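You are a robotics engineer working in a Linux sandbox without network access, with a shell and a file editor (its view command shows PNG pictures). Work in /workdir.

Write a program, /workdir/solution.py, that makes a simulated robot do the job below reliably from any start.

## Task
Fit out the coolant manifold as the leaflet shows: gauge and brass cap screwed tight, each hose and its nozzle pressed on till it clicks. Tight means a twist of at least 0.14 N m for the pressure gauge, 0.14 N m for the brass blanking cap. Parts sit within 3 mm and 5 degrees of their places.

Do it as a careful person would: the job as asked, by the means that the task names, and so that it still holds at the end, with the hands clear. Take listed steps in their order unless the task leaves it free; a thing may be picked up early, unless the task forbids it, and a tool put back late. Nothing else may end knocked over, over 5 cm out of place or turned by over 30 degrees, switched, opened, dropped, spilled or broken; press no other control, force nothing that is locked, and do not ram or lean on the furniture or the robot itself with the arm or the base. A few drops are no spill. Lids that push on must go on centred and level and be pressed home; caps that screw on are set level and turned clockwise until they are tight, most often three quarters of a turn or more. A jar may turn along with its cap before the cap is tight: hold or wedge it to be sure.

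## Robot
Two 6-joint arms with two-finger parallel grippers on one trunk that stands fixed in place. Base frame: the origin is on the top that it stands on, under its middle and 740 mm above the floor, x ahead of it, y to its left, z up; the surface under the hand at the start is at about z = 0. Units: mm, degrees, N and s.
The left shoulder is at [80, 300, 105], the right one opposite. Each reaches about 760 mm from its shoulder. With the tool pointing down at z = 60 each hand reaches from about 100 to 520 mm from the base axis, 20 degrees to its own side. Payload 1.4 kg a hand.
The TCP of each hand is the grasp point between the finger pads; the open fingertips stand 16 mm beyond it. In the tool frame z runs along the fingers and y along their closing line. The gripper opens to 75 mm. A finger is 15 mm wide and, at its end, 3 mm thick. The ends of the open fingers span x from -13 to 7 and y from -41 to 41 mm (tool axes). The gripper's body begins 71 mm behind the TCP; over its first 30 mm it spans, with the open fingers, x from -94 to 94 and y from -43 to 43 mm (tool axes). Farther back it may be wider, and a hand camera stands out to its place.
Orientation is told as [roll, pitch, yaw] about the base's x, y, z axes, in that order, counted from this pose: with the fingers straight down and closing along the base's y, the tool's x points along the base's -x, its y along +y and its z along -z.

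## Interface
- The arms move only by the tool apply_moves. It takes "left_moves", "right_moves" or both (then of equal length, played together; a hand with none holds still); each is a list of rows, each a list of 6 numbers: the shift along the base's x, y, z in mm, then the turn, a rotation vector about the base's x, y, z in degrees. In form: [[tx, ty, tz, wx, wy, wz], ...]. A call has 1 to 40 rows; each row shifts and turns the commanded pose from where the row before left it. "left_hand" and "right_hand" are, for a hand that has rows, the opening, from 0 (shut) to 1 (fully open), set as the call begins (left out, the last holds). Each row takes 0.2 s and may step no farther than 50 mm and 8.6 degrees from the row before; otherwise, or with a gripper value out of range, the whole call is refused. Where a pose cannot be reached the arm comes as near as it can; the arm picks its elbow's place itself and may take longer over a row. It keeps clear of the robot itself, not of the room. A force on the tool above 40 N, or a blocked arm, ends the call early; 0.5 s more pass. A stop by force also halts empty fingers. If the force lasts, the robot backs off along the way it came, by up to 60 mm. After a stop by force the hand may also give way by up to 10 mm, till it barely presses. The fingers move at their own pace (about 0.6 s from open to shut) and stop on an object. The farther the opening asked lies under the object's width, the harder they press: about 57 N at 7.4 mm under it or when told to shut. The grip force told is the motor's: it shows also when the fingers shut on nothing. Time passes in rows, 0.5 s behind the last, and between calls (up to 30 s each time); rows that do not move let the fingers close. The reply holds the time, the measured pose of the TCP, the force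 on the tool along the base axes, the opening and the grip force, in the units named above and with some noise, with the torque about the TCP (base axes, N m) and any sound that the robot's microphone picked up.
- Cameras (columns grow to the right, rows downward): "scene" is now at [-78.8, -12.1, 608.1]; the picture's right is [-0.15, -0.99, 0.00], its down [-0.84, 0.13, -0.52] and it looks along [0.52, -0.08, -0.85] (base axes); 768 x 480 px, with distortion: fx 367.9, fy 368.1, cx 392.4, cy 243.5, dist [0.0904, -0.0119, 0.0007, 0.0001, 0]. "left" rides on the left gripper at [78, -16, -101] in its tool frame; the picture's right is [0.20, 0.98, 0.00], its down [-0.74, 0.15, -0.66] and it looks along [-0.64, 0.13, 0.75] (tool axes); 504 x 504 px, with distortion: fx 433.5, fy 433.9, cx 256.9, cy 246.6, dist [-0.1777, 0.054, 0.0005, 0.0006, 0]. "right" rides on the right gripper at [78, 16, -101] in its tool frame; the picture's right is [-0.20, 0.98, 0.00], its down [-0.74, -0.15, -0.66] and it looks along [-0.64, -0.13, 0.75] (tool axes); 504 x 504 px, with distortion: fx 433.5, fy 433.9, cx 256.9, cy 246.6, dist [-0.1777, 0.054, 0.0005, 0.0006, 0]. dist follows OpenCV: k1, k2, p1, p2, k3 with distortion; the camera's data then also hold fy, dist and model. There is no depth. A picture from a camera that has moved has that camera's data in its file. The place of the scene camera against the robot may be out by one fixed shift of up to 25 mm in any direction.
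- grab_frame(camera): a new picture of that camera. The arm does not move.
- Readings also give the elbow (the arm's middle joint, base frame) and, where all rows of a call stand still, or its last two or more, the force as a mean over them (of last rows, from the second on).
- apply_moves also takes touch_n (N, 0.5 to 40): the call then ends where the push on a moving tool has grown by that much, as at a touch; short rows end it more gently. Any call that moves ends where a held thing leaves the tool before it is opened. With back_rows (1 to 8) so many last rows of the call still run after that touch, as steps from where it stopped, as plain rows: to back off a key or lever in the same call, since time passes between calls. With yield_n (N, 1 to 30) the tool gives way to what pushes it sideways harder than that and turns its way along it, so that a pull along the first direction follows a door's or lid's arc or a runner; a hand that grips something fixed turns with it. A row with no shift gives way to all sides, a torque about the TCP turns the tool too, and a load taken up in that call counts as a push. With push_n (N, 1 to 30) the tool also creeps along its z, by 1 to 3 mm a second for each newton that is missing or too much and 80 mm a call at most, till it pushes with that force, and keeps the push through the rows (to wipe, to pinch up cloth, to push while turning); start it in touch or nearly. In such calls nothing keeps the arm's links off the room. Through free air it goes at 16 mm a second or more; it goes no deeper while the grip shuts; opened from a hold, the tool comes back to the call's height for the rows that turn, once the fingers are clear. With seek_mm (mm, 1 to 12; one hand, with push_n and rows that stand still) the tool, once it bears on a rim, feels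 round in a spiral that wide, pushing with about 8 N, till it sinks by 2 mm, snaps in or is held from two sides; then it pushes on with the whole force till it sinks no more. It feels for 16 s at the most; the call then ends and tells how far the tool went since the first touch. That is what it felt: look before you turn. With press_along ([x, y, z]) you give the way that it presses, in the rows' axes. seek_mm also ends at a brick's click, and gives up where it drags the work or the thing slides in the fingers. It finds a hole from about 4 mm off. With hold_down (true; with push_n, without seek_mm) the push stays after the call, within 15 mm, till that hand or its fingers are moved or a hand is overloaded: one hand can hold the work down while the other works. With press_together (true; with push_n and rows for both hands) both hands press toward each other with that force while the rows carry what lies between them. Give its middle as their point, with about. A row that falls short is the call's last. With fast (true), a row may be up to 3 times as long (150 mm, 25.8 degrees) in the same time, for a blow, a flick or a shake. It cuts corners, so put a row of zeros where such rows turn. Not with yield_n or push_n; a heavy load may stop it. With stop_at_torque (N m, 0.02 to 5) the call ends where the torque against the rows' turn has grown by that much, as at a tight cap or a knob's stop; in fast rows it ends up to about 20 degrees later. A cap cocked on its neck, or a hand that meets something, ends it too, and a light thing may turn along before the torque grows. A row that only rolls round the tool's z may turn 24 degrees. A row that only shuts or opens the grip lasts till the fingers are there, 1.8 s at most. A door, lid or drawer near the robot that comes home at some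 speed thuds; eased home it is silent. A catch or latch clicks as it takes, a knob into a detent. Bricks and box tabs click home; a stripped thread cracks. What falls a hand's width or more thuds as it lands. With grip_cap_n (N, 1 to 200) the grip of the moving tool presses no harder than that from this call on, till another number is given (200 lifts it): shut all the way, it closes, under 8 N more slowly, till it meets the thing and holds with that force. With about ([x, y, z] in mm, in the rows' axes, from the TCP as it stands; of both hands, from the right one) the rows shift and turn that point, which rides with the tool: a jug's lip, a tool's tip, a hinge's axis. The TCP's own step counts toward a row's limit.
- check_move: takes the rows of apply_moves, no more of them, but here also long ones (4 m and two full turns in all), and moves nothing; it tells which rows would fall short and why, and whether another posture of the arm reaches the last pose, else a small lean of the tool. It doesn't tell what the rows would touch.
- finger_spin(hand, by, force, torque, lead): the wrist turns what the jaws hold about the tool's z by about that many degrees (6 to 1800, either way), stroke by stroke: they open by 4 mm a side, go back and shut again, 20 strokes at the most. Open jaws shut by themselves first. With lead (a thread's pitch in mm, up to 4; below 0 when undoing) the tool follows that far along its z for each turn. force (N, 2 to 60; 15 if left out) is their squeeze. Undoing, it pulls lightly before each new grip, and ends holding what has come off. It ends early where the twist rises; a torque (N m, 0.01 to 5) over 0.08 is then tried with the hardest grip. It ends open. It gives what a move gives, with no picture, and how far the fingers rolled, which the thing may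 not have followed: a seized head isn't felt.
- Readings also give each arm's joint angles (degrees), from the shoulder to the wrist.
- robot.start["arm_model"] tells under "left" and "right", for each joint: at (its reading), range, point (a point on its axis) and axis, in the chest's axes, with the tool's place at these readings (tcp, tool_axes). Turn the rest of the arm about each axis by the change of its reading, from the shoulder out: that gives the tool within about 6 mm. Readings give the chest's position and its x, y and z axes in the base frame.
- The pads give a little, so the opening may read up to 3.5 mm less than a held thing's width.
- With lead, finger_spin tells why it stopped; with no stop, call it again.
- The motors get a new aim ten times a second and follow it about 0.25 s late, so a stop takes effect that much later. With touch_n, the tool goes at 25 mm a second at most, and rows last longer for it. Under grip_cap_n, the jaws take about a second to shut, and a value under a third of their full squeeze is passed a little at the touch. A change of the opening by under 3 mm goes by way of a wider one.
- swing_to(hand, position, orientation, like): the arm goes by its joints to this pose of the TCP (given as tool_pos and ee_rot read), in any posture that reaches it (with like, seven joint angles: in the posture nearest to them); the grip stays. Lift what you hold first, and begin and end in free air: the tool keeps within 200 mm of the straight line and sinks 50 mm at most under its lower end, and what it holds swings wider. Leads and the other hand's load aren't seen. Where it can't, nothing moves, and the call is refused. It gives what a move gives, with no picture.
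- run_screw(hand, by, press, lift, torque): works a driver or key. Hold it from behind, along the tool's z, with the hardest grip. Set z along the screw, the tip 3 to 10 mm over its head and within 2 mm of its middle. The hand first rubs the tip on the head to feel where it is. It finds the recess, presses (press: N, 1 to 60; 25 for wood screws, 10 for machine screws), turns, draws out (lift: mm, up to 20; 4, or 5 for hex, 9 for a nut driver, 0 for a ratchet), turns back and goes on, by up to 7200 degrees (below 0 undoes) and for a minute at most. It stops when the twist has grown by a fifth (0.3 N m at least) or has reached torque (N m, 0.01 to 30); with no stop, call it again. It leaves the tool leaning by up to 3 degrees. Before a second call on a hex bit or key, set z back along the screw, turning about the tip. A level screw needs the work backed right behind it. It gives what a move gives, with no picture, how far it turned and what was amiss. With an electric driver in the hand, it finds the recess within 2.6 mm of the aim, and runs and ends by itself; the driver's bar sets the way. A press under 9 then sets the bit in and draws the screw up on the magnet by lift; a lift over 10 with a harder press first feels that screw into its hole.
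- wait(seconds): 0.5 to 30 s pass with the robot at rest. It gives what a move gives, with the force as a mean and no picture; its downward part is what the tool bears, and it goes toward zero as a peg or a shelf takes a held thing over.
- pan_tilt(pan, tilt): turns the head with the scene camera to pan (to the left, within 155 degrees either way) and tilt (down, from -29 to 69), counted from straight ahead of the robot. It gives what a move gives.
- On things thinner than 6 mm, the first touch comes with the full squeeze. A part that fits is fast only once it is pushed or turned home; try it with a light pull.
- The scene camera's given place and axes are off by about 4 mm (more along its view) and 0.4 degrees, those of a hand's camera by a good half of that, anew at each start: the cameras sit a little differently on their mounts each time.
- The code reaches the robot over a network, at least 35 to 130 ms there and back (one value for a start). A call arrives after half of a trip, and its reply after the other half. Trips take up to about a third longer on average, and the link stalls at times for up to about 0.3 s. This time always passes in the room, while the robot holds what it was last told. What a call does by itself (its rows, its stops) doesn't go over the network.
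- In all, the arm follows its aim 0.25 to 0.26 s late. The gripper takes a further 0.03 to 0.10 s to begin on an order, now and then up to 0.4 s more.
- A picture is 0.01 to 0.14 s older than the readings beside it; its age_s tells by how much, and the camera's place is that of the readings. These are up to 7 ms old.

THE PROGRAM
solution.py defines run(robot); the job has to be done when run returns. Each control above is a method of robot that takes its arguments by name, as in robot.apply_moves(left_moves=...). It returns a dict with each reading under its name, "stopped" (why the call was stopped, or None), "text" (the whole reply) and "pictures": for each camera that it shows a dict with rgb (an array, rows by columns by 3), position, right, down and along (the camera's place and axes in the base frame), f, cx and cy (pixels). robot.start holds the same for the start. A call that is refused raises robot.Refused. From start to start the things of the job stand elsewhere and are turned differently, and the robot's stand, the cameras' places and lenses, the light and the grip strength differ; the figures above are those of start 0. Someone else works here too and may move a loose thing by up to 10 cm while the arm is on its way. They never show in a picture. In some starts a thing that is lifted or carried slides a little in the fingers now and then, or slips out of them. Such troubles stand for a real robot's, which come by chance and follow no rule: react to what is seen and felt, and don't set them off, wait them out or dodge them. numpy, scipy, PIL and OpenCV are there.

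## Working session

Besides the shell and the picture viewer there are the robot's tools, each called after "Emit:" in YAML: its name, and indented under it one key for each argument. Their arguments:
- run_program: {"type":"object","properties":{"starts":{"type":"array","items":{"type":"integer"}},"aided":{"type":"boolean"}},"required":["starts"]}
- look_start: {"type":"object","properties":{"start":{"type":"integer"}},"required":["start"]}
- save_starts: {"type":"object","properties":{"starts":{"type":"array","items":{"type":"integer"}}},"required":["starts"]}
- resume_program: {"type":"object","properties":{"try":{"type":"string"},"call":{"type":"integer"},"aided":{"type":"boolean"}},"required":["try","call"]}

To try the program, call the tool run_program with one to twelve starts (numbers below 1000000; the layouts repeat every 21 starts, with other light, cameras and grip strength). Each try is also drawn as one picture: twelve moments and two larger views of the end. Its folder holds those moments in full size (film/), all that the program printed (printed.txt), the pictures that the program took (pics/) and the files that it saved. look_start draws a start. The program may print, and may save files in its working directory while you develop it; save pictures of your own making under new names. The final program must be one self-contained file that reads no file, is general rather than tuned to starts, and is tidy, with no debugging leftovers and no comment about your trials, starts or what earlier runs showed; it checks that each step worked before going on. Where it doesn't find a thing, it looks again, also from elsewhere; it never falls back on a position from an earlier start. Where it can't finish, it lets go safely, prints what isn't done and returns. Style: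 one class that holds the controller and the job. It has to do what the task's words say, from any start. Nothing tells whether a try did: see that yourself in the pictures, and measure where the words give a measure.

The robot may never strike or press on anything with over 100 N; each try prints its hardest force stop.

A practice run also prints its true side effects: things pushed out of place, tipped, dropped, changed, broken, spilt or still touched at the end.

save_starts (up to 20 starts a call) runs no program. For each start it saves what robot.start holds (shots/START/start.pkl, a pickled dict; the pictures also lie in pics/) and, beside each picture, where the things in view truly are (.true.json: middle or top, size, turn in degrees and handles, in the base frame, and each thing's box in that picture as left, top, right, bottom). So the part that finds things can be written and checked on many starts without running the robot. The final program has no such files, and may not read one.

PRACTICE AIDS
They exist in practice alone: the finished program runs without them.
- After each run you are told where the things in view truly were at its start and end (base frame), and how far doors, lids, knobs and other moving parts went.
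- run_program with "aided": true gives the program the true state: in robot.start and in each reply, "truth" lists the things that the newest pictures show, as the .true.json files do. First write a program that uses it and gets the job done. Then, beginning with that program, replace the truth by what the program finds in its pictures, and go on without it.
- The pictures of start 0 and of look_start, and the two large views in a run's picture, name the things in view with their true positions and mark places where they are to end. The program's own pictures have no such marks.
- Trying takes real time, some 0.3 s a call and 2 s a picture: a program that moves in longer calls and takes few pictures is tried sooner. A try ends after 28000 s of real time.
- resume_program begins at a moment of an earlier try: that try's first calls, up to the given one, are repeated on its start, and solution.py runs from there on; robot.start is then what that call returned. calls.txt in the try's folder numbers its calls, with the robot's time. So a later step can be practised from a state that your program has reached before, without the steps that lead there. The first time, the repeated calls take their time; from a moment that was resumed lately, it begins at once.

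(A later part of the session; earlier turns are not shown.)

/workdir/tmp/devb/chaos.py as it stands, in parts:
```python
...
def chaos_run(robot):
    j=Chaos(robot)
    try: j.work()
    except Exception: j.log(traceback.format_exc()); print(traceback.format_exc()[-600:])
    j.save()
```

Emit:
run_program:
  starts: [103,104,105,106,107,108,109,110,111,112,113,114]

```text
start 103: the program ran to its end; ended at 821 s after 512 calls; force stops 0; side effects: none; picture: runs/042_start103/film.png
truly, at the start (base frame, mm): pressure gauge middle [448.0, -122.0, 17.0], turned -130.0 degrees; brass blanking cap middle [378.0, -71.0, 8.0], turned -121.0 degrees; long coolant hose middle [520.0, 93.0, 63.0], turned -88.0 degrees; medium coolant hose middle [466.0, 91.0, 49.0], turned -88.0 degrees; short coolant hose middle [283.0, -195.0, 8.0], turned 85.0 degrees; needle nozzle middle [350.0, -411.0, 20.0], turned 42.0 degrees; shower nozzle middle [211.0, -192.0, 16.0], turned -92.0 degrees; wide nozzle middle [264.0, -348.0, 24.0], turned 39.0 degrees; yellow collet middle [419.0, 282.0, 23.0], turned -90.0 degrees; blue collet middle [363.0, 282.0, 23.0], turned -90.0 degrees; ball stylus middle [419.0, 228.0, 47.0], turned -90.0 degrees; spot drill middle [363.0, 228.0, 43.0], turned -90.0 degrees; blue collet middle [307.0, 282.0, 23.0], turned -90.0 degrees; collet block middle [335.0, 255.0, 9.0], turned -90.0 degrees; engraving point middle [307.0, 228.0, 42.0], turned -90.0 degrees; yellow collet middle [251.0, 282.0, 23.0], turned -90.0 degrees
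truly, at the end (base frame, mm): pressure gauge middle [340.0, -20.0, 51.0], turned -160.0 degrees; brass blanking cap middle [340.0, -220.0, 42.0], turned -52.0 degrees; long coolant hose middle [340.0, -120.0, 89.0], turned -89.0 degrees; medium coolant hose middle [340.0, -78.0, 75.0], turned -108.0 degrees; short coolant hose middle [340.0, -162.0, 61.0], turned 170.0 degrees; needle nozzle middle [340.0, -120.0, 154.0], turned -178.0 degrees; shower nozzle middle [340.0, -78.0, 122.0], turned -161.0 degrees; wide nozzle middle [340.0, -162.0, 92.0], turned -133.0 degrees; spot drill middle [363.0, 228.0, 43.0], turned -90.0 degrees; edge finder middle [251.0, 228.0, 45.0], turned -90.0 degrees; engraving point middle [307.0, 228.0, 42.0], turned -90.0 degrees; ball stylus middle [419.0, 228.0, 47.0], turned -90.0 degrees; blue collet middle [363.0, 282.0, 23.0], turned -90.0 degrees; blue collet middle [307.0, 282.0, 23.0], turned -90.0 degrees; nozzle peg board middle [244.0, -335.0, 9.0], turned -97.0 degrees; yellow collet middle [419.0, 282.0, 23.0], turned -90.0 degrees
The manifold is fitted out.

start 104: the program ran to its end; ended at 779 s after 514 calls; force stops 0; side effects: none; picture: runs/042_start104/film.png
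truly, at the start (base frame, mm): pressure gauge middle [434.0, -163.0, 17.0], turned 180.0 degrees; brass blanking cap middle [228.0, -136.0, 8.0], turned -76.0 degrees; long coolant hose middle [435.0, 119.0, 63.0], turned -96.0 degrees; medium coolant hose middle [382.0, 124.0, 49.0], turned -96.0 degrees; short coolant hose middle [283.0, -27.0, 25.0], turned 71.0 degrees; needle nozzle middle [444.0, -78.0, 20.0], turned -108.0 degrees; shower nozzle middle [176.0, -190.0, 16.0], turned -49.0 degrees; wide nozzle middle [311.0, -400.0, 14.0], turned -129.0 degrees; yellow collet middle [419.0, 282.0, 23.0], turned -90.0 degrees; blue collet middle [363.0, 282.0, 23.0], turned -90.0 degrees; ball stylus middle [419.0, 228.0, 47.0], turned -90.0 degrees; spot drill middle [363.0, 228.0, 43.0], turned -90.0 degrees; blue collet middle [307.0, 282.0, 23.0], turned -90.0 degrees; nozzle peg board middle [340.0, -325.0, 9.0], turned -90.0 degrees; collet block middle [335.0, 255.0, 9.0], turned -90.0 degrees; engraving point middle [307.0, 228.0, 42.0], turned -90.0 degrees
truly, at the end (base frame, mm): pressure gauge middle [340.0, -20.0, 51.0], turned -61.0 degrees; brass blanking cap middle [340.0, -220.0, 42.0], turned -56.0 degrees; long coolant hose middle [340.0, -120.0, 89.0], turned -96.0 degrees; medium coolant hose middle [340.0, -78.0, 75.0], turned -136.0 degrees; short coolant hose middle [340.0, -162.0, 61.0], turned 121.0 degrees; needle nozzle middle [340.0, -120.0, 154.0], turned -166.0 degrees; shower nozzle middle [340.0, -78.0, 122.0], turned -119.0 degrees; wide nozzle middle [340.0, -162.0, 92.0], turned -40.0 degrees; edge finder middle [251.0, 228.0, 45.0], turned -90.0 degrees; spot drill middle [363.0, 228.0, 43.0], turned -90.0 degrees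; engraving point middle [307.0, 228.0, 42.0], turned -90.0 degrees; nozzle peg board middle [340.0, -325.0, 9.0], turned -90.0 degrees; ball stylus middle [419.0, 228.0, 47.0], turned -90.0 degrees; blue collet middle [307.0, 282.0, 23.0], turned -90.0 degrees; blue collet middle [363.0, 282.0, 23.0], turned -90.0 degrees; yellow collet middle [251.0, 282.0, 23.0], turned -90.0 degrees
The manifold is fitted out.

start 105: the program ran to its end; ended at 728 s after 438 calls; force stops 0; side effects: none; picture: runs/042_start105/film.png
truly, at the start (base frame, mm): pressure gauge middle [188.0, -225.0, 17.0], turned 12.0 degrees; brass blanking cap middle [420.0, -483.0, 8.0], turned -177.0 degrees; long coolant hose middle [432.0, 16.0, 63.0], turned -67.0 degrees; medium coolant hose middle [383.0, -5.0, 49.0], turned -67.0 degrees; short coolant hose middle [399.0, -161.0, 25.0], turned 22.0 degrees; needle nozzle middle [420.0, -353.0, 20.0], turned 165.0 degrees; shower nozzle middle [306.0, -199.0, 16.0], turned 20.0 degrees; wide nozzle middle [198.0, -289.0, 14.0], turned 86.0 degrees; yellow collet middle [419.0, 182.0, 23.0], turned -90.0 degrees; blue collet middle [363.0, 182.0, 23.0], turned -90.0 degrees; blue collet middle [307.0, 182.0, 23.0], turned -90.0 degrees; knurled collet nut middle [255.0, 289.0, 11.0], turned -90.0 degrees; nozzle peg board middle [340.0, -425.0, 9.0], turned -90.0 degrees; ball stylus middle [419.0, 128.0, 47.0], turned -90.0 degrees; spot drill middle [363.0, 128.0, 43.0], turned -90.0 degrees; collet block middle [335.0, 155.0, 9.0], turned -90.0 degrees
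truly, at the end (base frame, mm): pressure gauge middle [340.0, -120.0, 51.0], turned 82.0 degrees; brass blanking cap middle [340.0, -320.0, 42.0], turned 153.0 degrees; long coolant hose middle [340.0, -220.0, 89.0], turned -70.0 degrees; medium coolant hose middle [340.0, -178.0, 75.0], turned -157.0 degrees; short coolant hose middle [340.0, -262.0, 61.0], turned 1.0 degrees; needle nozzle middle [340.0, -220.0, 154.0], turned 134.0 degrees; shower nozzle middle [340.0, -178.0, 122.0], turned -1.0 degrees; wide nozzle middle [340.0, -262.0, 92.0], turned -114.0 degrees; blue collet middle [363.0, 182.0, 23.0], turned -90.0 degrees; blue collet middle [307.0, 182.0, 23.0], turned -90.0 degrees; spot drill middle [363.0, 128.0, 43.0], turned -90.0 degrees; knurled collet nut middle [255.0, 289.0, 11.0], turned -90.0 degrees; edge finder middle [251.0, 128.0, 45.0], turned -90.0 degrees; engraving point middle [307.0, 128.0, 42.0], turned -90.0 degrees; yellow collet middle [419.0, 182.0, 23.0], turned -90.0 degrees; yellow collet middle [251.0, 182.0, 23.0], turned -90.0 degrees
The manifold is fitted out.

start 106: the program ran to its end; ended at 769 s after 504 calls; force stops 0; side effects: none; picture: runs/042_start106/film.png
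truly, at the start (base frame, mm): pressure gauge middle [187.0, -47.0, 17.0], turned -102.0 degrees; brass blanking cap middle [419.0, -242.0, 8.0], turned -146.0 degrees; long coolant hose middle [424.0, -58.0, 63.0], turned -103.0 degrees; medium coolant hose middle [371.0, -46.0, 49.0], turned -103.0 degrees; short coolant hose middle [132.0, -12.0, 25.0], turned -122.0 degrees; needle nozzle middle [427.0, -303.0, 20.0], turned 18.0 degrees; wide nozzle middle [298.0, -221.0, 14.0], turned 149.0 degrees; yellow collet middle [419.0, 182.0, 23.0], turned -90.0 degrees; blue collet middle [363.0, 182.0, 23.0], turned -90.0 degrees; blue collet middle [307.0, 182.0, 23.0], turned -90.0 degrees; knurled collet nut middle [255.0, 289.0, 11.0], turned -90.0 degrees; nozzle peg board middle [340.0, -425.0, 9.0], turned -90.0 degrees; ball stylus middle [419.0, 128.0, 47.0], turned -90.0 degrees; knurled collet nut middle [255.0, 363.0, 11.0], turned -90.0 degrees; spot drill middle [363.0, 128.0, 43.0], turned -90.0 degrees; collet block middle [335.0, 155.0, 9.0], turned -90.0 degrees
truly, at the end (base frame, mm): pressure gauge middle [340.0, -120.0, 51.0], turned -113.0 degrees; brass blanking cap middle [340.0, -320.0, 42.0], turned -51.0 degrees; long coolant hose middle [340.0, -220.0, 89.0], turned 139.0 degrees; medium coolant hose middle [340.0, -178.0, 75.0], turned -122.0 degrees; short coolant hose middle [340.0, -262.0, 61.0], turned -151.0 degrees; needle nozzle middle [341.0, -220.0, 154.0], turned 1.0 degrees; shower nozzle middle [340.0, -178.0, 122.0], turned -82.0 degrees; wide nozzle middle [340.0, -262.0, 92.0], turned -123.0 degrees; coolant manifold leaflet middle [592.0, -241.0, 133.0], turned -87.0 degrees; blue collet middle [363.0, 182.0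, 23.0], turned -90.0 degrees; blue collet middle [307.0, 182.0, 23.0], turned -90.0 degrees; spot drill middle [363.0, 128.0, 43.0], turned -90.0 degrees; knurled collet nut middle [255.0, 289.0, 11.0], turned -90.0 degrees; edge finder middle [251.0, 128.0, 45.0], turned -90.0 degrees; yellow collet middle [419.0, 182.0, 23.0], turned -90.0 degrees; nozzle peg board middle [340.0, -425.0, 9.0], turned -90.0 degrees
Setback in fit: it slipped out of the fingers
The manifold is fitted out.

start 107: the program ran to its end; ended at 768 s after 516 calls; force stops 0; side effects: none; picture: runs/042_start107/film.png
truly, at the start (base frame, mm): pressure gauge middle [436.0, -100.0, 17.0], turned -51.0 degrees; brass blanking cap middle [414.0, -241.0, 8.0], turned -37.0 degrees; long coolant hose middle [289.0, -25.0, 63.0], turned -61.0 degrees; medium coolant hose middle [241.0, -51.0, 49.0], turned -61.0 degrees; short coolant hose middle [245.0, -188.0, 25.0], turned 161.0 degrees; shower nozzle middle [227.0, -267.0, 16.0], turned -132.0 degrees; yellow collet middle [419.0, 182.0, 23.0], turned -90.0 degrees; blue collet middle [363.0, 182.0, 23.0], turned -90.0 degrees; blue collet middle [307.0, 182.0, 23.0], turned -90.0 degrees; knurled collet nut middle [255.0, 289.0, 11.0], turned -90.0 degrees; nozzle peg board middle [340.0, -425.0, 9.0], turned -90.0 degrees; ball stylus middle [419.0, 128.0, 47.0], turned -90.0 degrees; spot drill middle [363.0, 128.0, 43.0], turned -90.0 degrees; knurled collet nut middle [255.0, 363.0, 11.0], turned -90.0 degrees; collet block middle [335.0, 155.0, 9.0], turned -90.0 degrees; engraving point middle [307.0, 128.0, 42.0], turned -90.0 degrees
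truly, at the end (base frame, mm): pressure gauge middle [340.0, -120.0, 51.0], turned 118.0 degrees; brass blanking cap middle [340.0, -320.0, 42.0], turned 74.0 degrees; long coolant hose middle [340.0, -220.0, 89.0], turned 180.0 degrees; medium coolant hose middle [340.0, -178.0, 75.0], turned -111.0 degrees; short coolant hose middle [340.0, -262.0, 61.0], turned -109.0 degrees; needle nozzle middle [340.0, -220.0, 154.0], turned -11.0 degrees; shower nozzle middle [340.0, -178.0, 122.0], turned -152.0 degrees; wide nozzle middle [340.0, -262.0, 92.0], turned -175.0 degrees; blue collet middle [363.0, 182.0, 23.0], turned -90.0 degrees; blue collet middle [307.0, 182.0, 23.0], turned -90.0 degrees; spot drill middle [363.0, 128.0, 43.0], turned -90.0 degrees; knurled collet nut middle [255.0, 289.0, 11.0], turned -90.0 degrees; edge finder middle [251.0, 128.0, 45.0], turned -90.0 degrees; yellow collet middle [419.0, 182.0, 23.0], turned -90.0 degrees; engraving point middle [307.0, 128.0, 42.0], turned -90.0 degrees; ball stylus middle [419.0, 128.0, 47.0], turned -90.0 degrees
The manifold is fitted out.

start 108: the program ran to its end; ended at 784 s after 497 calls; force stops 0; side effects: none; picture: runs/042_start108/film.png
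truly, at the start (base frame, mm): pressure gauge middle [239.0, -349.0, 17.0], turned -4.0 degrees; brass blanking cap middle [235.0, -186.0, 8.0], turned -88.0 degrees; long coolant hose middle [421.0, -51.0, 63.0], turned -101.0 degrees; medium coolant hose middle [368.0, -41.0, 49.0], turned -101.0 degrees; short coolant hose middle [178.0, -135.0, 25.0], turned -49.0 degrees; needle nozzle middle [272.0, -267.0, 20.0], turned 138.0 degrees; shower nozzle middle [443.0, -166.0, 16.0], turned -111.0 degrees; wide nozzle middle [455.0, -257.0, 14.0], turned 166.0 degrees; yellow collet middle [419.0, 182.0, 23.0], turned -90.0 degrees; blue collet middle [363.0, 182.0, 23.0], turned -90.0 degrees; blue collet middle [307.0, 182.0, 23.0], turned -90.0 degrees; knurled collet nut middle [255.0, 289.0, 11.0], turned -90.0 degrees; nozzle peg board middle [340.0, -425.0, 9.0], turned -90.0 degrees; ball stylus middle [419.0, 128.0, 47.0], turned -90.0 degrees; spot drill middle [363.0, 128.0, 43.0], turned -90.0 degrees; collet block middle [335.0, 155.0, 9.0], turned -90.0 degrees
truly, at the end (base frame, mm): pressure gauge middle [340.0, -120.0, 51.0], turned 17.0 degrees; brass blanking cap middle [340.0, -320.0, 42.0], turned -78.0 degrees; long coolant hose middle [340.0, -220.0, 89.0], turned -150.0 degrees; medium coolant hose middle [340.0, -178.0, 75.0], turned -132.0 degrees; short coolant hose middle [340.0, -262.0, 61.0], turned 51.0 degrees; needle nozzle middle [340.0, -220.0, 154.0], turned 57.0 degrees; shower nozzle middle [340.0, -178.0, 122.0], turned -122.0 degrees; wide nozzle middle [340.0, -262.0, 92.0], turned 167.0 degrees; blue collet middle [363.0, 182.0, 23.0], turned -90.0 degrees; blue collet middle [307.0, 182.0, 23.0], turned -90.0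 degrees; spot drill middle [363.0, 128.0, 43.0], turned -90.0 degrees; knurled collet nut middle [255.0, 289.0, 11.0], turned -90.0 degrees; yellow collet middle [419.0, 182.0, 23.0], turned -90.0 degrees; edge finder middle [251.0, 128.0, 45.0], turned -90.0 degrees; engraving point middle [307.0, 128.0, 42.0], turned -90.0 degrees; knurled collet nut middle [255.0, 363.0, 11.0], turned -90.0 degrees
The manifold is fitted out.

start 109: the program ran to its end; ended at 920 s after 557 calls; force stops 0; side effects: none; picture: runs/042_start109/film.png
truly, at the start (base frame, mm): pressure gauge middle [458.0, 69.0, 17.0], turned -95.0 degrees; brass blanking cap middle [412.0, -292.0, 8.0], turned -34.0 degrees; long coolant hose middle [331.0, -26.0, 63.0], turned -70.0 degrees; medium coolant hose middle [280.0, -44.0, 49.0], turned -70.0 degrees; short coolant hose middle [348.0, -165.0, 25.0], turned 158.0 degrees; needle nozzle middle [231.0, -263.0, 20.0], turned -151.0 degrees; wide nozzle middle [125.0, -270.0, 14.0], turned 105.0 degrees; yellow collet middle [369.0, 182.0, 23.0], turned -90.0 degrees; coolant manifold leaflet middle [557.0, -260.0, 133.0], turned -94.0 degrees; blue collet middle [313.0, 182.0, 23.0], turned -90.0 degrees; tool holder leaflet middle [539.0, 400.0, 133.0], turned -90.0 degrees; ball stylus middle [369.0, 128.0, 47.0], turned -90.0 degrees; spot drill middle [313.0, 128.0, 43.0], turned -90.0 degrees; blue collet middle [257.0, 182.0, 23.0], turned -90.0 degrees; nozzle peg board middle [290.0, -425.0, 9.0], turned -90.0 degrees; collet block middle [285.0, 155.0, 9.0], turned -90.0 degrees
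truly, at the end (base frame, mm): pressure gauge middle [290.0, -120.0, 51.0], turned -64.0 degrees; brass blanking cap middle [290.0, -320.0, 42.0], turned -93.0 degrees; long coolant hose middle [290.0, -220.0, 89.0], turned -70.0 degrees; medium coolant hose middle [290.0, -178.0, 75.0], turned -132.0 degrees; short coolant hose middle [290.0, -262.0, 61.0], turned 148.0 degrees; needle nozzle middle [290.0, -220.0, 154.0], turned -121.0 degrees; shower nozzle middle [290.0, -178.0, 122.0], turned 118.0 degrees; wide nozzle middle [290.0, -262.0, 92.0], turned 23.0 degrees; tool holder leaflet middle [539.0, 400.0, 133.0], turned -90.0 degrees; yellow collet middle [369.0, 182.0, 23.0], turned -90.0 degrees; blue collet middle [313.0, 182.0, 23.0], turned -90.0 degrees; ball stylus middle [369.0, 128.0, 47.0], turned -90.0 degrees; spot drill middle [313.0, 128.0, 43.0], turned -90.0 degrees; coolant manifold leaflet middle [557.0, -260.0, 133.0], turned -94.0 degrees; blue collet middle [257.0, 182.0, 23.0], turned -90.0 degrees; engraving point middle [257.0, 128.0, 42.0], turned -90.0 degrees
Setback in fit: no free way
The manifold is fitted out.

start 110: the program ran to its end; ended at 789 s after 492 calls; force stops 0; side effects: none; picture: runs/042_start110/film.png
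truly, at the start (base frame, mm): pressure gauge middle [89.0, -47.0, 17.0], turned 144.0 degrees; brass blanking cap middle [119.0, -108.0, 8.0], turned -84.0 degrees; long coolant hose middle [374.0, -33.0, 63.0], turned -89.0 degrees; medium coolant hose middle [320.0, -34.0, 49.0], turned -89.0 degrees; short coolant hose middle [443.0, 69.0, 25.0], turned 100.0 degrees; needle nozzle middle [359.0, -113.0, 20.0], turned 88.0 degrees; shower nozzle middle [371.0, -352.0, 16.0], turned 122.0 degrees; wide nozzle middle [348.0, -188.0, 14.0], turned 2.0 degrees; coolant manifold leaflet middle [540.0, -238.0, 133.0], turned -84.0 degrees; yellow collet middle [369.0, 182.0, 23.0], turned -90.0 degrees; tool holder leaflet middle [539.0, 400.0, 133.0], turned -90.0 degrees; blue collet middle [313.0, 182.0, 23.0], turned -90.0 degrees; ball stylus middle [369.0, 128.0, 47.0], turned -90.0 degrees; spot drill middle [313.0, 128.0, 43.0], turned -90.0 degrees; blue collet middle [257.0, 182.0, 23.0], turned -90.0 degrees; nozzle peg board middle [290.0, -425.0, 9.0], turned -90.0 degrees
truly, at the end (base frame, mm): pressure gauge middle [290.0, -120.0, 51.0], turned -146.0 degrees; brass blanking cap middle [290.0, -320.0, 42.0], turned -154.0 degrees; long coolant hose middle [290.0, -220.0, 89.0], turned -148.0 degrees; medium coolant hose middle [290.0, -178.0, 75.0], turned -100.0 degrees; short coolant hose middle [290.0, -262.0, 61.0], turned 142.0 degrees; needle nozzle middle [290.0, -220.0, 154.0], turned 1.0 degrees; shower nozzle middle [290.0, -178.0, 122.0], turned 121.0 degrees; wide nozzle middle [290.0, -262.0, 92.0], turned 180.0 degrees; tool holder leaflet middle [539.0, 400.0, 133.0], turned -90.0 degrees; blue collet middle [313.0, 182.0,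 23.0], turned -90.0 degrees; yellow collet middle [369.0, 182.0, 23.0], turned -90.0 degrees; ball stylus middle [369.0, 128.0, 47.0], turned -90.0 degrees; spot drill middle [313.0, 128.0, 43.0], turned -90.0 degrees; coolant manifold leaflet middle [540.0, -238.0, 133.0], turned -84.0 degrees; blue collet middle [257.0, 182.0, 23.0], turned -90.0 degrees; engraving point middle [257.0, 128.0, 42.0], turned -90.0 degrees
The manifold is fitted out.

start 111: the program ran to its end; ended at 797 s after 524 calls; force stops 0; side effects: none; picture: runs/042_start111/film.png
truly, at the start (base frame, mm): pressure gauge middle [445.0, -71.0, 17.0], turned -3.0 degrees; long coolant hose middle [305.0, -44.0, 63.0], turned -73.0 degrees; medium coolant hose middle [254.0, -60.0, 49.0], turned -73.0 degrees; short coolant hose middle [247.0, -154.0, 25.0], turned 8.0 degrees; shower nozzle middle [232.0, -255.0, 16.0], turned -50.0 degrees; wide nozzle middle [279.0, -343.0, 14.0], turned -128.0 degrees; yellow collet middle [419.0, 182.0, 23.0], turned -90.0 degrees; blue collet middle [363.0, 182.0, 23.0], turned -90.0 degrees; blue collet middle [307.0, 182.0, 23.0], turned -90.0 degrees; knurled collet nut middle [255.0, 289.0, 11.0], turned -90.0 degrees; nozzle peg board middle [340.0, -425.0, 9.0], turned -90.0 degrees; ball stylus middle [419.0, 128.0, 47.0], turned -90.0 degrees; spot drill middle [363.0, 128.0, 43.0], turned -90.0 degrees; knurled collet nut middle [255.0, 363.0, 11.0], turned -90.0 degrees; collet block middle [335.0, 155.0, 9.0], turned -90.0 degrees; yellow collet middle [251.0, 182.0, 23.0], turned -90.0 degrees
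truly, at the end (base frame, mm): pressure gauge middle [340.0, -120.0, 51.0], turned -84.0 degrees; brass blanking cap middle [340.0, -320.0, 42.0], turned 36.0 degrees; long coolant hose middle [340.0, -220.0, 89.0], turned 168.0 degrees; medium coolant hose middle [340.0, -178.0, 75.0], turned -43.0 degrees; short coolant hose middle [340.0, -262.0, 61.0], turned 97.0 degrees; needle nozzle middle [340.0, -220.0, 154.0], turned 162.0 degrees; shower nozzle middle [340.0, -178.0, 122.0], turned -39.0 degrees; wide nozzle middle [340.0, -262.0, 92.0], turned -29.0 degrees; blue collet middle [363.0, 182.0, 23.0], turned -90.0 degrees; blue collet middle [307.0, 182.0, 23.0], turned -90.0 degrees; spot drill middle [363.0, 128.0, 43.0], turned -90.0 degrees; edge finder middle [251.0, 128.0, 45.0], turned -90.0 degrees; knurled collet nut middle [255.0, 289.0, 11.0], turned -90.0 degrees; engraving point middle [307.0, 128.0, 42.0], turned -90.0 degrees; yellow collet middle [419.0, 182.0, 23.0], turned -90.0 degrees; yellow collet middle [251.0, 182.0, 23.0], turned -90.0 degrees
The manifold is fitted out.

start 112: the program ran to its end; ended at 974 s after 598 calls; force stops 0; side effects: none; picture: runs/042_start112/film.png
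truly, at the start (base frame, mm): pressure gauge middle [128.0, -121.0, 17.0], turned -83.0 degrees; brass blanking cap middle [208.0, -434.0, 14.0], turned -17.0 degrees; long coolant hose middle [290.0, -43.0, 63.0], turned -91.0 degrees; medium coolant hose middle [236.0, -42.0, 49.0], turned -91.0 degrees; short coolant hose middle [233.0, -205.0, 25.0], turned 5.0 degrees; needle nozzle middle [336.0, -502.0, 20.0], turned 111.0 degrees; shower nozzle middle [381.0, -514.0, 16.0], turned 152.0 degrees; wide nozzle middle [366.0, -270.0, 14.0], turned -63.0 degrees; yellow collet middle [369.0, 182.0, 23.0], turned -90.0 degrees; blue collet middle [313.0, 182.0, 23.0], turned -90.0 degrees; tool holder leaflet middle [539.0, 400.0, 133.0], turned -90.0 degrees; ball stylus middle [369.0, 128.0, 47.0], turned -90.0 degrees; blue collet middle [257.0, 182.0, 23.0], turned -90.0 degrees; spot drill middle [313.0, 128.0, 43.0], turned -90.0 degrees; collet block middle [285.0, 155.0, 9.0], turned -90.0 degrees; knurled collet nut middle [205.0, 289.0, 11.0], turned -90.0 degrees
truly, at the end (base frame, mm): pressure gauge middle [290.0, -120.0, 51.0], turned 168.0 degrees; brass blanking cap middle [290.0, -320.0, 42.0], turned 31.0 degrees; long coolant hose middle [290.0, -220.0, 89.0], turned -150.0 degrees; medium coolant hose middle [290.0, -178.0, 75.0], turned -91.0 degrees; short coolant hose middle [290.0, -262.0, 61.0], turned 85.0 degrees; needle nozzle middle [290.0, -220.0, 154.0], turned 141.0 degrees; shower nozzle middle [290.0, -178.0, 122.0], turned -128.0 degrees; wide nozzle middle [290.0, -262.0, 92.0], turned -71.0 degrees; tool holder leaflet middle [539.0, 400.0, 133.0], turned -90.0 degrees; coolant manifold leaflet middle [556.0, -193.0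, 133.0], turned -93.0 degrees; blue collet middle [313.0, 182.0, 23.0], turned -90.0 degrees; yellow collet middle [369.0, 182.0, 23.0], turned -90.0 degrees; ball stylus middle [369.0, 128.0, 47.0], turned -90.0 degrees; spot drill middle [313.0, 128.0, 43.0], turned -90.0 degrees; blue collet middle [257.0, 182.0, 23.0], turned -90.0 degrees; engraving point middle [257.0, 128.0, 42.0], turned -90.0 degrees
Setback in fit: the move was stopped: stopped in row 11 (right hand): the held thing left the tool; the commanded pose is now the measured one
Setback in fit: the move was stopped: stopped in row 16 (right hand): the held thing left the tool; the commanded pose is now the measured one
The manifold is fitted out.

start 113: the program ran to its end; ended at 762 s after 502 calls; force stops 0; side effects: none; picture: runs/042_start113/film.png
truly, at the start (base frame, mm): pressure gauge middle [426.0, -109.0, 17.0], turned -109.0 degrees; brass blanking cap middle [240.0, -246.0, 8.0], turned 65.0 degrees; long coolant hose middle [532.0, 121.0, 63.0], turned -76.0 degrees; medium coolant hose middle [480.0, 108.0, 49.0], turned -76.0 degrees; short coolant hose middle [210.0, -75.0, 25.0], turned 147.0 degrees; needle nozzle middle [412.0, -167.0, 20.0], turned 18.0 degrees; shower nozzle middle [224.0, -149.0, 16.0], turned -69.0 degrees; wide nozzle middle [288.0, -205.0, 14.0], turned -86.0 degrees; yellow collet middle [419.0, 282.0, 23.0], turned -90.0 degrees; blue collet middle [363.0, 282.0, 23.0], turned -90.0 degrees; ball stylus middle [419.0, 228.0, 47.0], turned -90.0 degrees; spot drill middle [363.0, 228.0, 43.0], turned -90.0 degrees; blue collet middle [307.0, 282.0, 23.0], turned -90.0 degrees; collet block middle [335.0, 255.0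, 9.0], turned -90.0 degrees; nozzle peg board middle [340.0, -325.0, 9.0], turned -90.0 degrees; engraving point middle [307.0, 228.0, 42.0], turned -90.0 degrees
truly, at the end (base frame, mm): pressure gauge middle [340.0, -20.0, 51.0], turned 112.0 degrees; brass blanking cap middle [340.0, -220.0, 42.0], turned -136.0 degrees; long coolant hose middle [340.0, -120.0, 89.0], turned -76.0 degrees; medium coolant hose middle [340.0, -78.0, 75.0], turned -105.0 degrees; short coolant hose middle [340.0, -162.0, 61.0], turned 107.0 degrees; needle nozzle middle [340.0, -120.0, 154.0], turned -2.0 degrees; shower nozzle middle [340.0, -78.0, 122.0], turned -40.0 degrees; wide nozzle middle [340.0, -162.0, 92.0], turned 21.0 degrees; spot drill middle [363.0, 228.0, 43.0], turned -90.0 degrees; ball stylus middle [419.0, 228.0, 47.0], turned -90.0 degrees; engraving point middle [307.0, 228.0, 42.0], turned -90.0 degrees; edge finder middle [251.0, 228.0, 45.0], turned -90.0 degrees; blue collet middle [363.0, 282.0, 23.0], turned -90.0 degrees; blue collet middle [307.0, 282.0, 23.0], turned -90.0 degrees; yellow collet middle [419.0, 282.0, 23.0], turned -90.0 degrees; yellow collet middle [251.0, 282.0, 23.0], turned -90.0 degrees
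The manifold is fitted out.

start 114: the program ran to its end; ended at 703 s after 448 calls; force stops 0; side effects: none; picture: runs/042_start114/film.png
truly, at the start (base frame, mm): pressure gauge middle [231.0, -99.0, 17.0], turned -81.0 degrees; brass blanking cap middle [166.0, -169.0, 8.0], turned 58.0 degrees; long coolant hose middle [493.0, 56.0, 63.0], turned -105.0 degrees; medium coolant hose middle [441.0, 70.0, 49.0], turned -105.0 degrees; short coolant hose middle [106.0, -85.0, 25.0], turned -33.0 degrees; needle nozzle middle [254.0, -308.0, 20.0], turned 128.0 degrees; shower nozzle middle [433.0, -176.0, 16.0], turned 88.0 degrees; wide nozzle middle [273.0, -258.0, 14.0], turned 42.0 degrees; yellow collet middle [419.0, 232.0, 23.0], turned -90.0 degrees; blue collet middle [363.0, 232.0, 23.0], turned -90.0 degrees; blue collet middle [307.0, 232.0, 23.0], turned -90.0 degrees; ball stylus middle [419.0, 178.0, 47.0], turned -90.0 degrees; spot drill middle [363.0, 178.0, 43.0], turned -90.0 degrees; collet block middle [335.0, 205.0, 9.0], turned -90.0 degrees; nozzle peg board middle [340.0, -375.0, 9.0], turned -90.0 degrees; engraving point middle [307.0, 178.0, 42.0], turned -90.0 degrees
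truly, at the end (base frame, mm): pressure gauge middle [340.0, -70.0, 51.0], turned -21.0 degrees; brass blanking cap middle [340.0, -270.0, 42.0], turned 98.0 degrees; long coolant hose middle [340.0, -170.0, 89.0], turned -106.0 degrees; medium coolant hose middle [340.0, -128.0, 75.0], turned 136.0 degrees; short coolant hose middle [340.0, -212.0, 61.0], turned -4.0 degrees; needle nozzle middle [340.0, -170.0, 154.0], turned -143.0 degrees; shower nozzle middle [340.0, -128.0, 122.0], turned -132.0 degrees; wide nozzle middle [340.0, -212.0, 92.0], turned 62.0 degrees; nozzle peg board middle [340.0, -375.0, 9.0], turned -90.0 degrees; spot drill middle [363.0, 178.0, 43.0], turned -90.0 degrees; coolant manifold leaflet middle [619.0, -214.0, 133.0], turned -89.0 degrees; edge finder middle [251.0, 178.0, 45.0], turned -90.0 degrees; blue collet middle [307.0, 232.0, 23.0], turned -90.0 degrees; engraving point middle [307.0, 178.0, 42.0], turned -90.0 degrees; blue collet middle [363.0, 232.0, 23.0], turned -90.0 degrees; ball stylus middle [419.0, 178.0, 47.0], turned -90.0 degrees
The manifold is fitted out.
```

View /workdir/runs/042_start112/film.png

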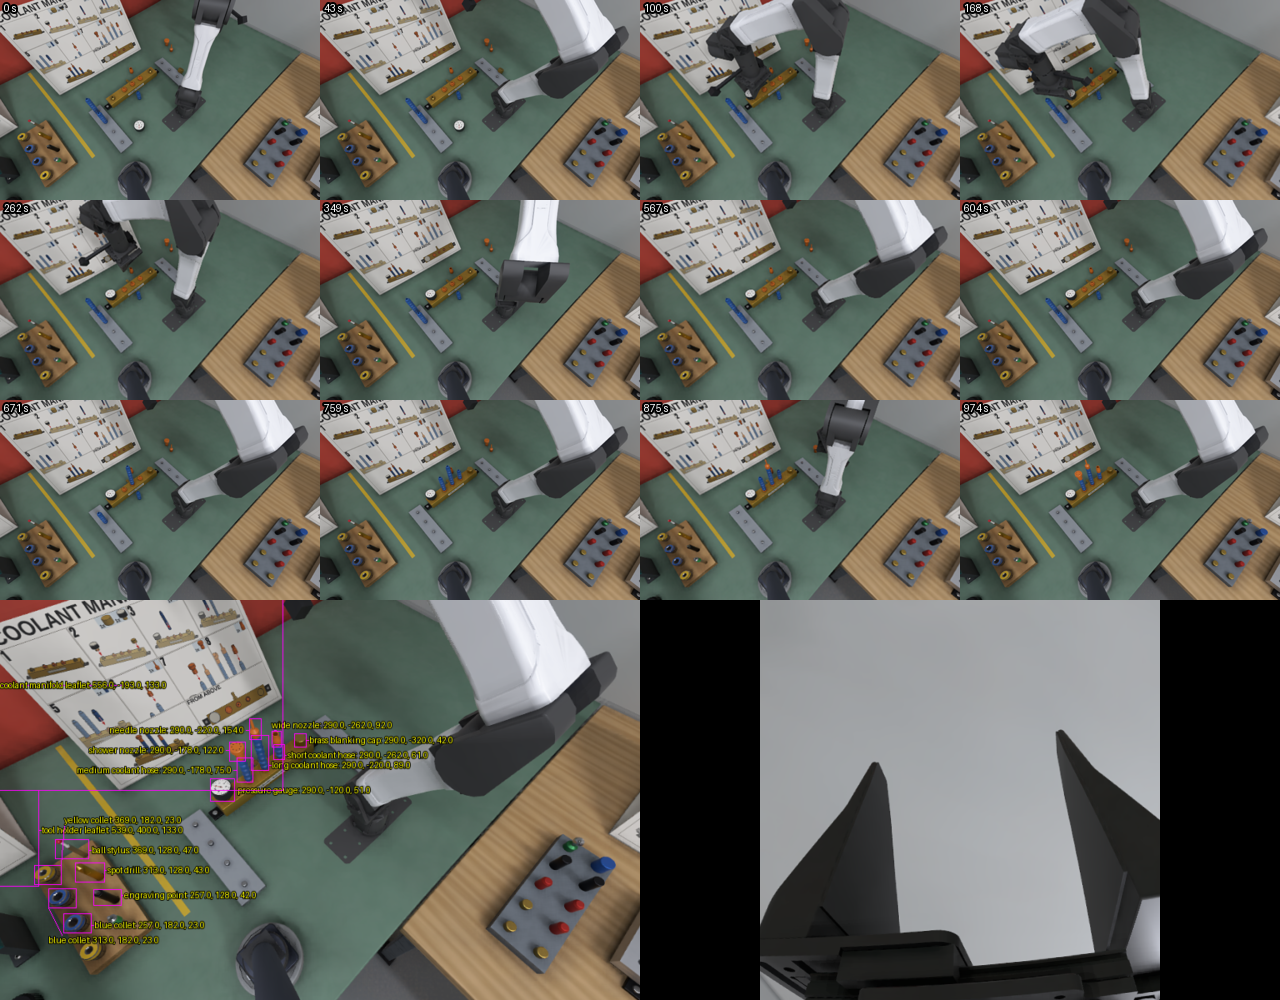

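```bash
cd /workdir; ls runs/042_start112 runs/042_start112/film; ls runs/042_start112/pics | head -5; head -5 runs/042_start112/calls.txt | cut -c1-200; cat runs/042_start109/printed.txt; cat dev/chaos.py
```

```text
runs/042_start112:
calls.txt
film
film.png
pics
printed.txt
solution.py

runs/042_start112/film:
00_0s.png
01_43s.png
02_100s.png
03_168s.png
04_262s.png
05_349s.png
06_567s.png
07_604s.png
08_671s.png
09_759s.png
10_875s.png
11_974s.png
000_left.json
000_left.png
000_right.json
000_right.png
000_scene.json
1 3.4 s apply_moves
2 8.4 s apply_moves
3 8.5 s grab_frame
4 8.9 s check_move
5 13.9 s apply_moves
Setback in fit: no free way
The manifold is fitted out.
from dbg import *
class Chaos(DebugJob):
    """practice only: lets parts fall at random moments of a carry"""
    P=.5
    def travel(s,arm,goals):
        r=s.__dict__.setdefault('luck',np.random.default_rng(int(abs(s.spy.start['left_tool_pos'][0])*100)+s.spy.n)); d=s.__dict__.setdefault('drops',[])
        s.armed=bool(arm.held) and arm.held.part.name not in d and len(d)<4 and r.random()<s.P
        try: return super().travel(arm,goals)
        finally: s.armed=False
    def act(s,arm,rows,opening=None,**k):
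        if getattr(s,'armed',False):
            s.armed=False; s.drops.append(arm.held.part.name); i=int(s.luck.integers(0,len(rows)-1))
            if i: super().act(arm,rows[:i])
            s.log('CHAOS',arm.held.part.name,'row',i,'of',len(rows),'foot',s.foot(arm),'tilt %.0f'%angle_between((s.tool(arm)@arm.held.pose)[:3,2],Z))
            super().act(arm,np.vstack([rows[i:i+3],STILL[:2]]),s.opening(arm)+4); super().act(arm,STILL[:1],0)
            s.reading['stopped']='chaos'; return 'chaos'
        return super().act(arm,rows,opening,**k)
    def locate(s,part):
        try: return super().locate(part)
        finally: s.log('TRULY',part.name,s.truly(part))
def chaos_run(robot):
    j=Chaos(robot)
    try: j.work()
    except Exception: j.log(traceback.format_exc()); print(traceback.format_exc()[-600:])
    j.save()
```

```bash
cd /workdir; cat > solution.py <<'E'
import sys; sys.path.insert(0,'/workdir/dev')
from chaos import *
def run(robot): chaos_run(robot)
E
```

```text
(no output)
```

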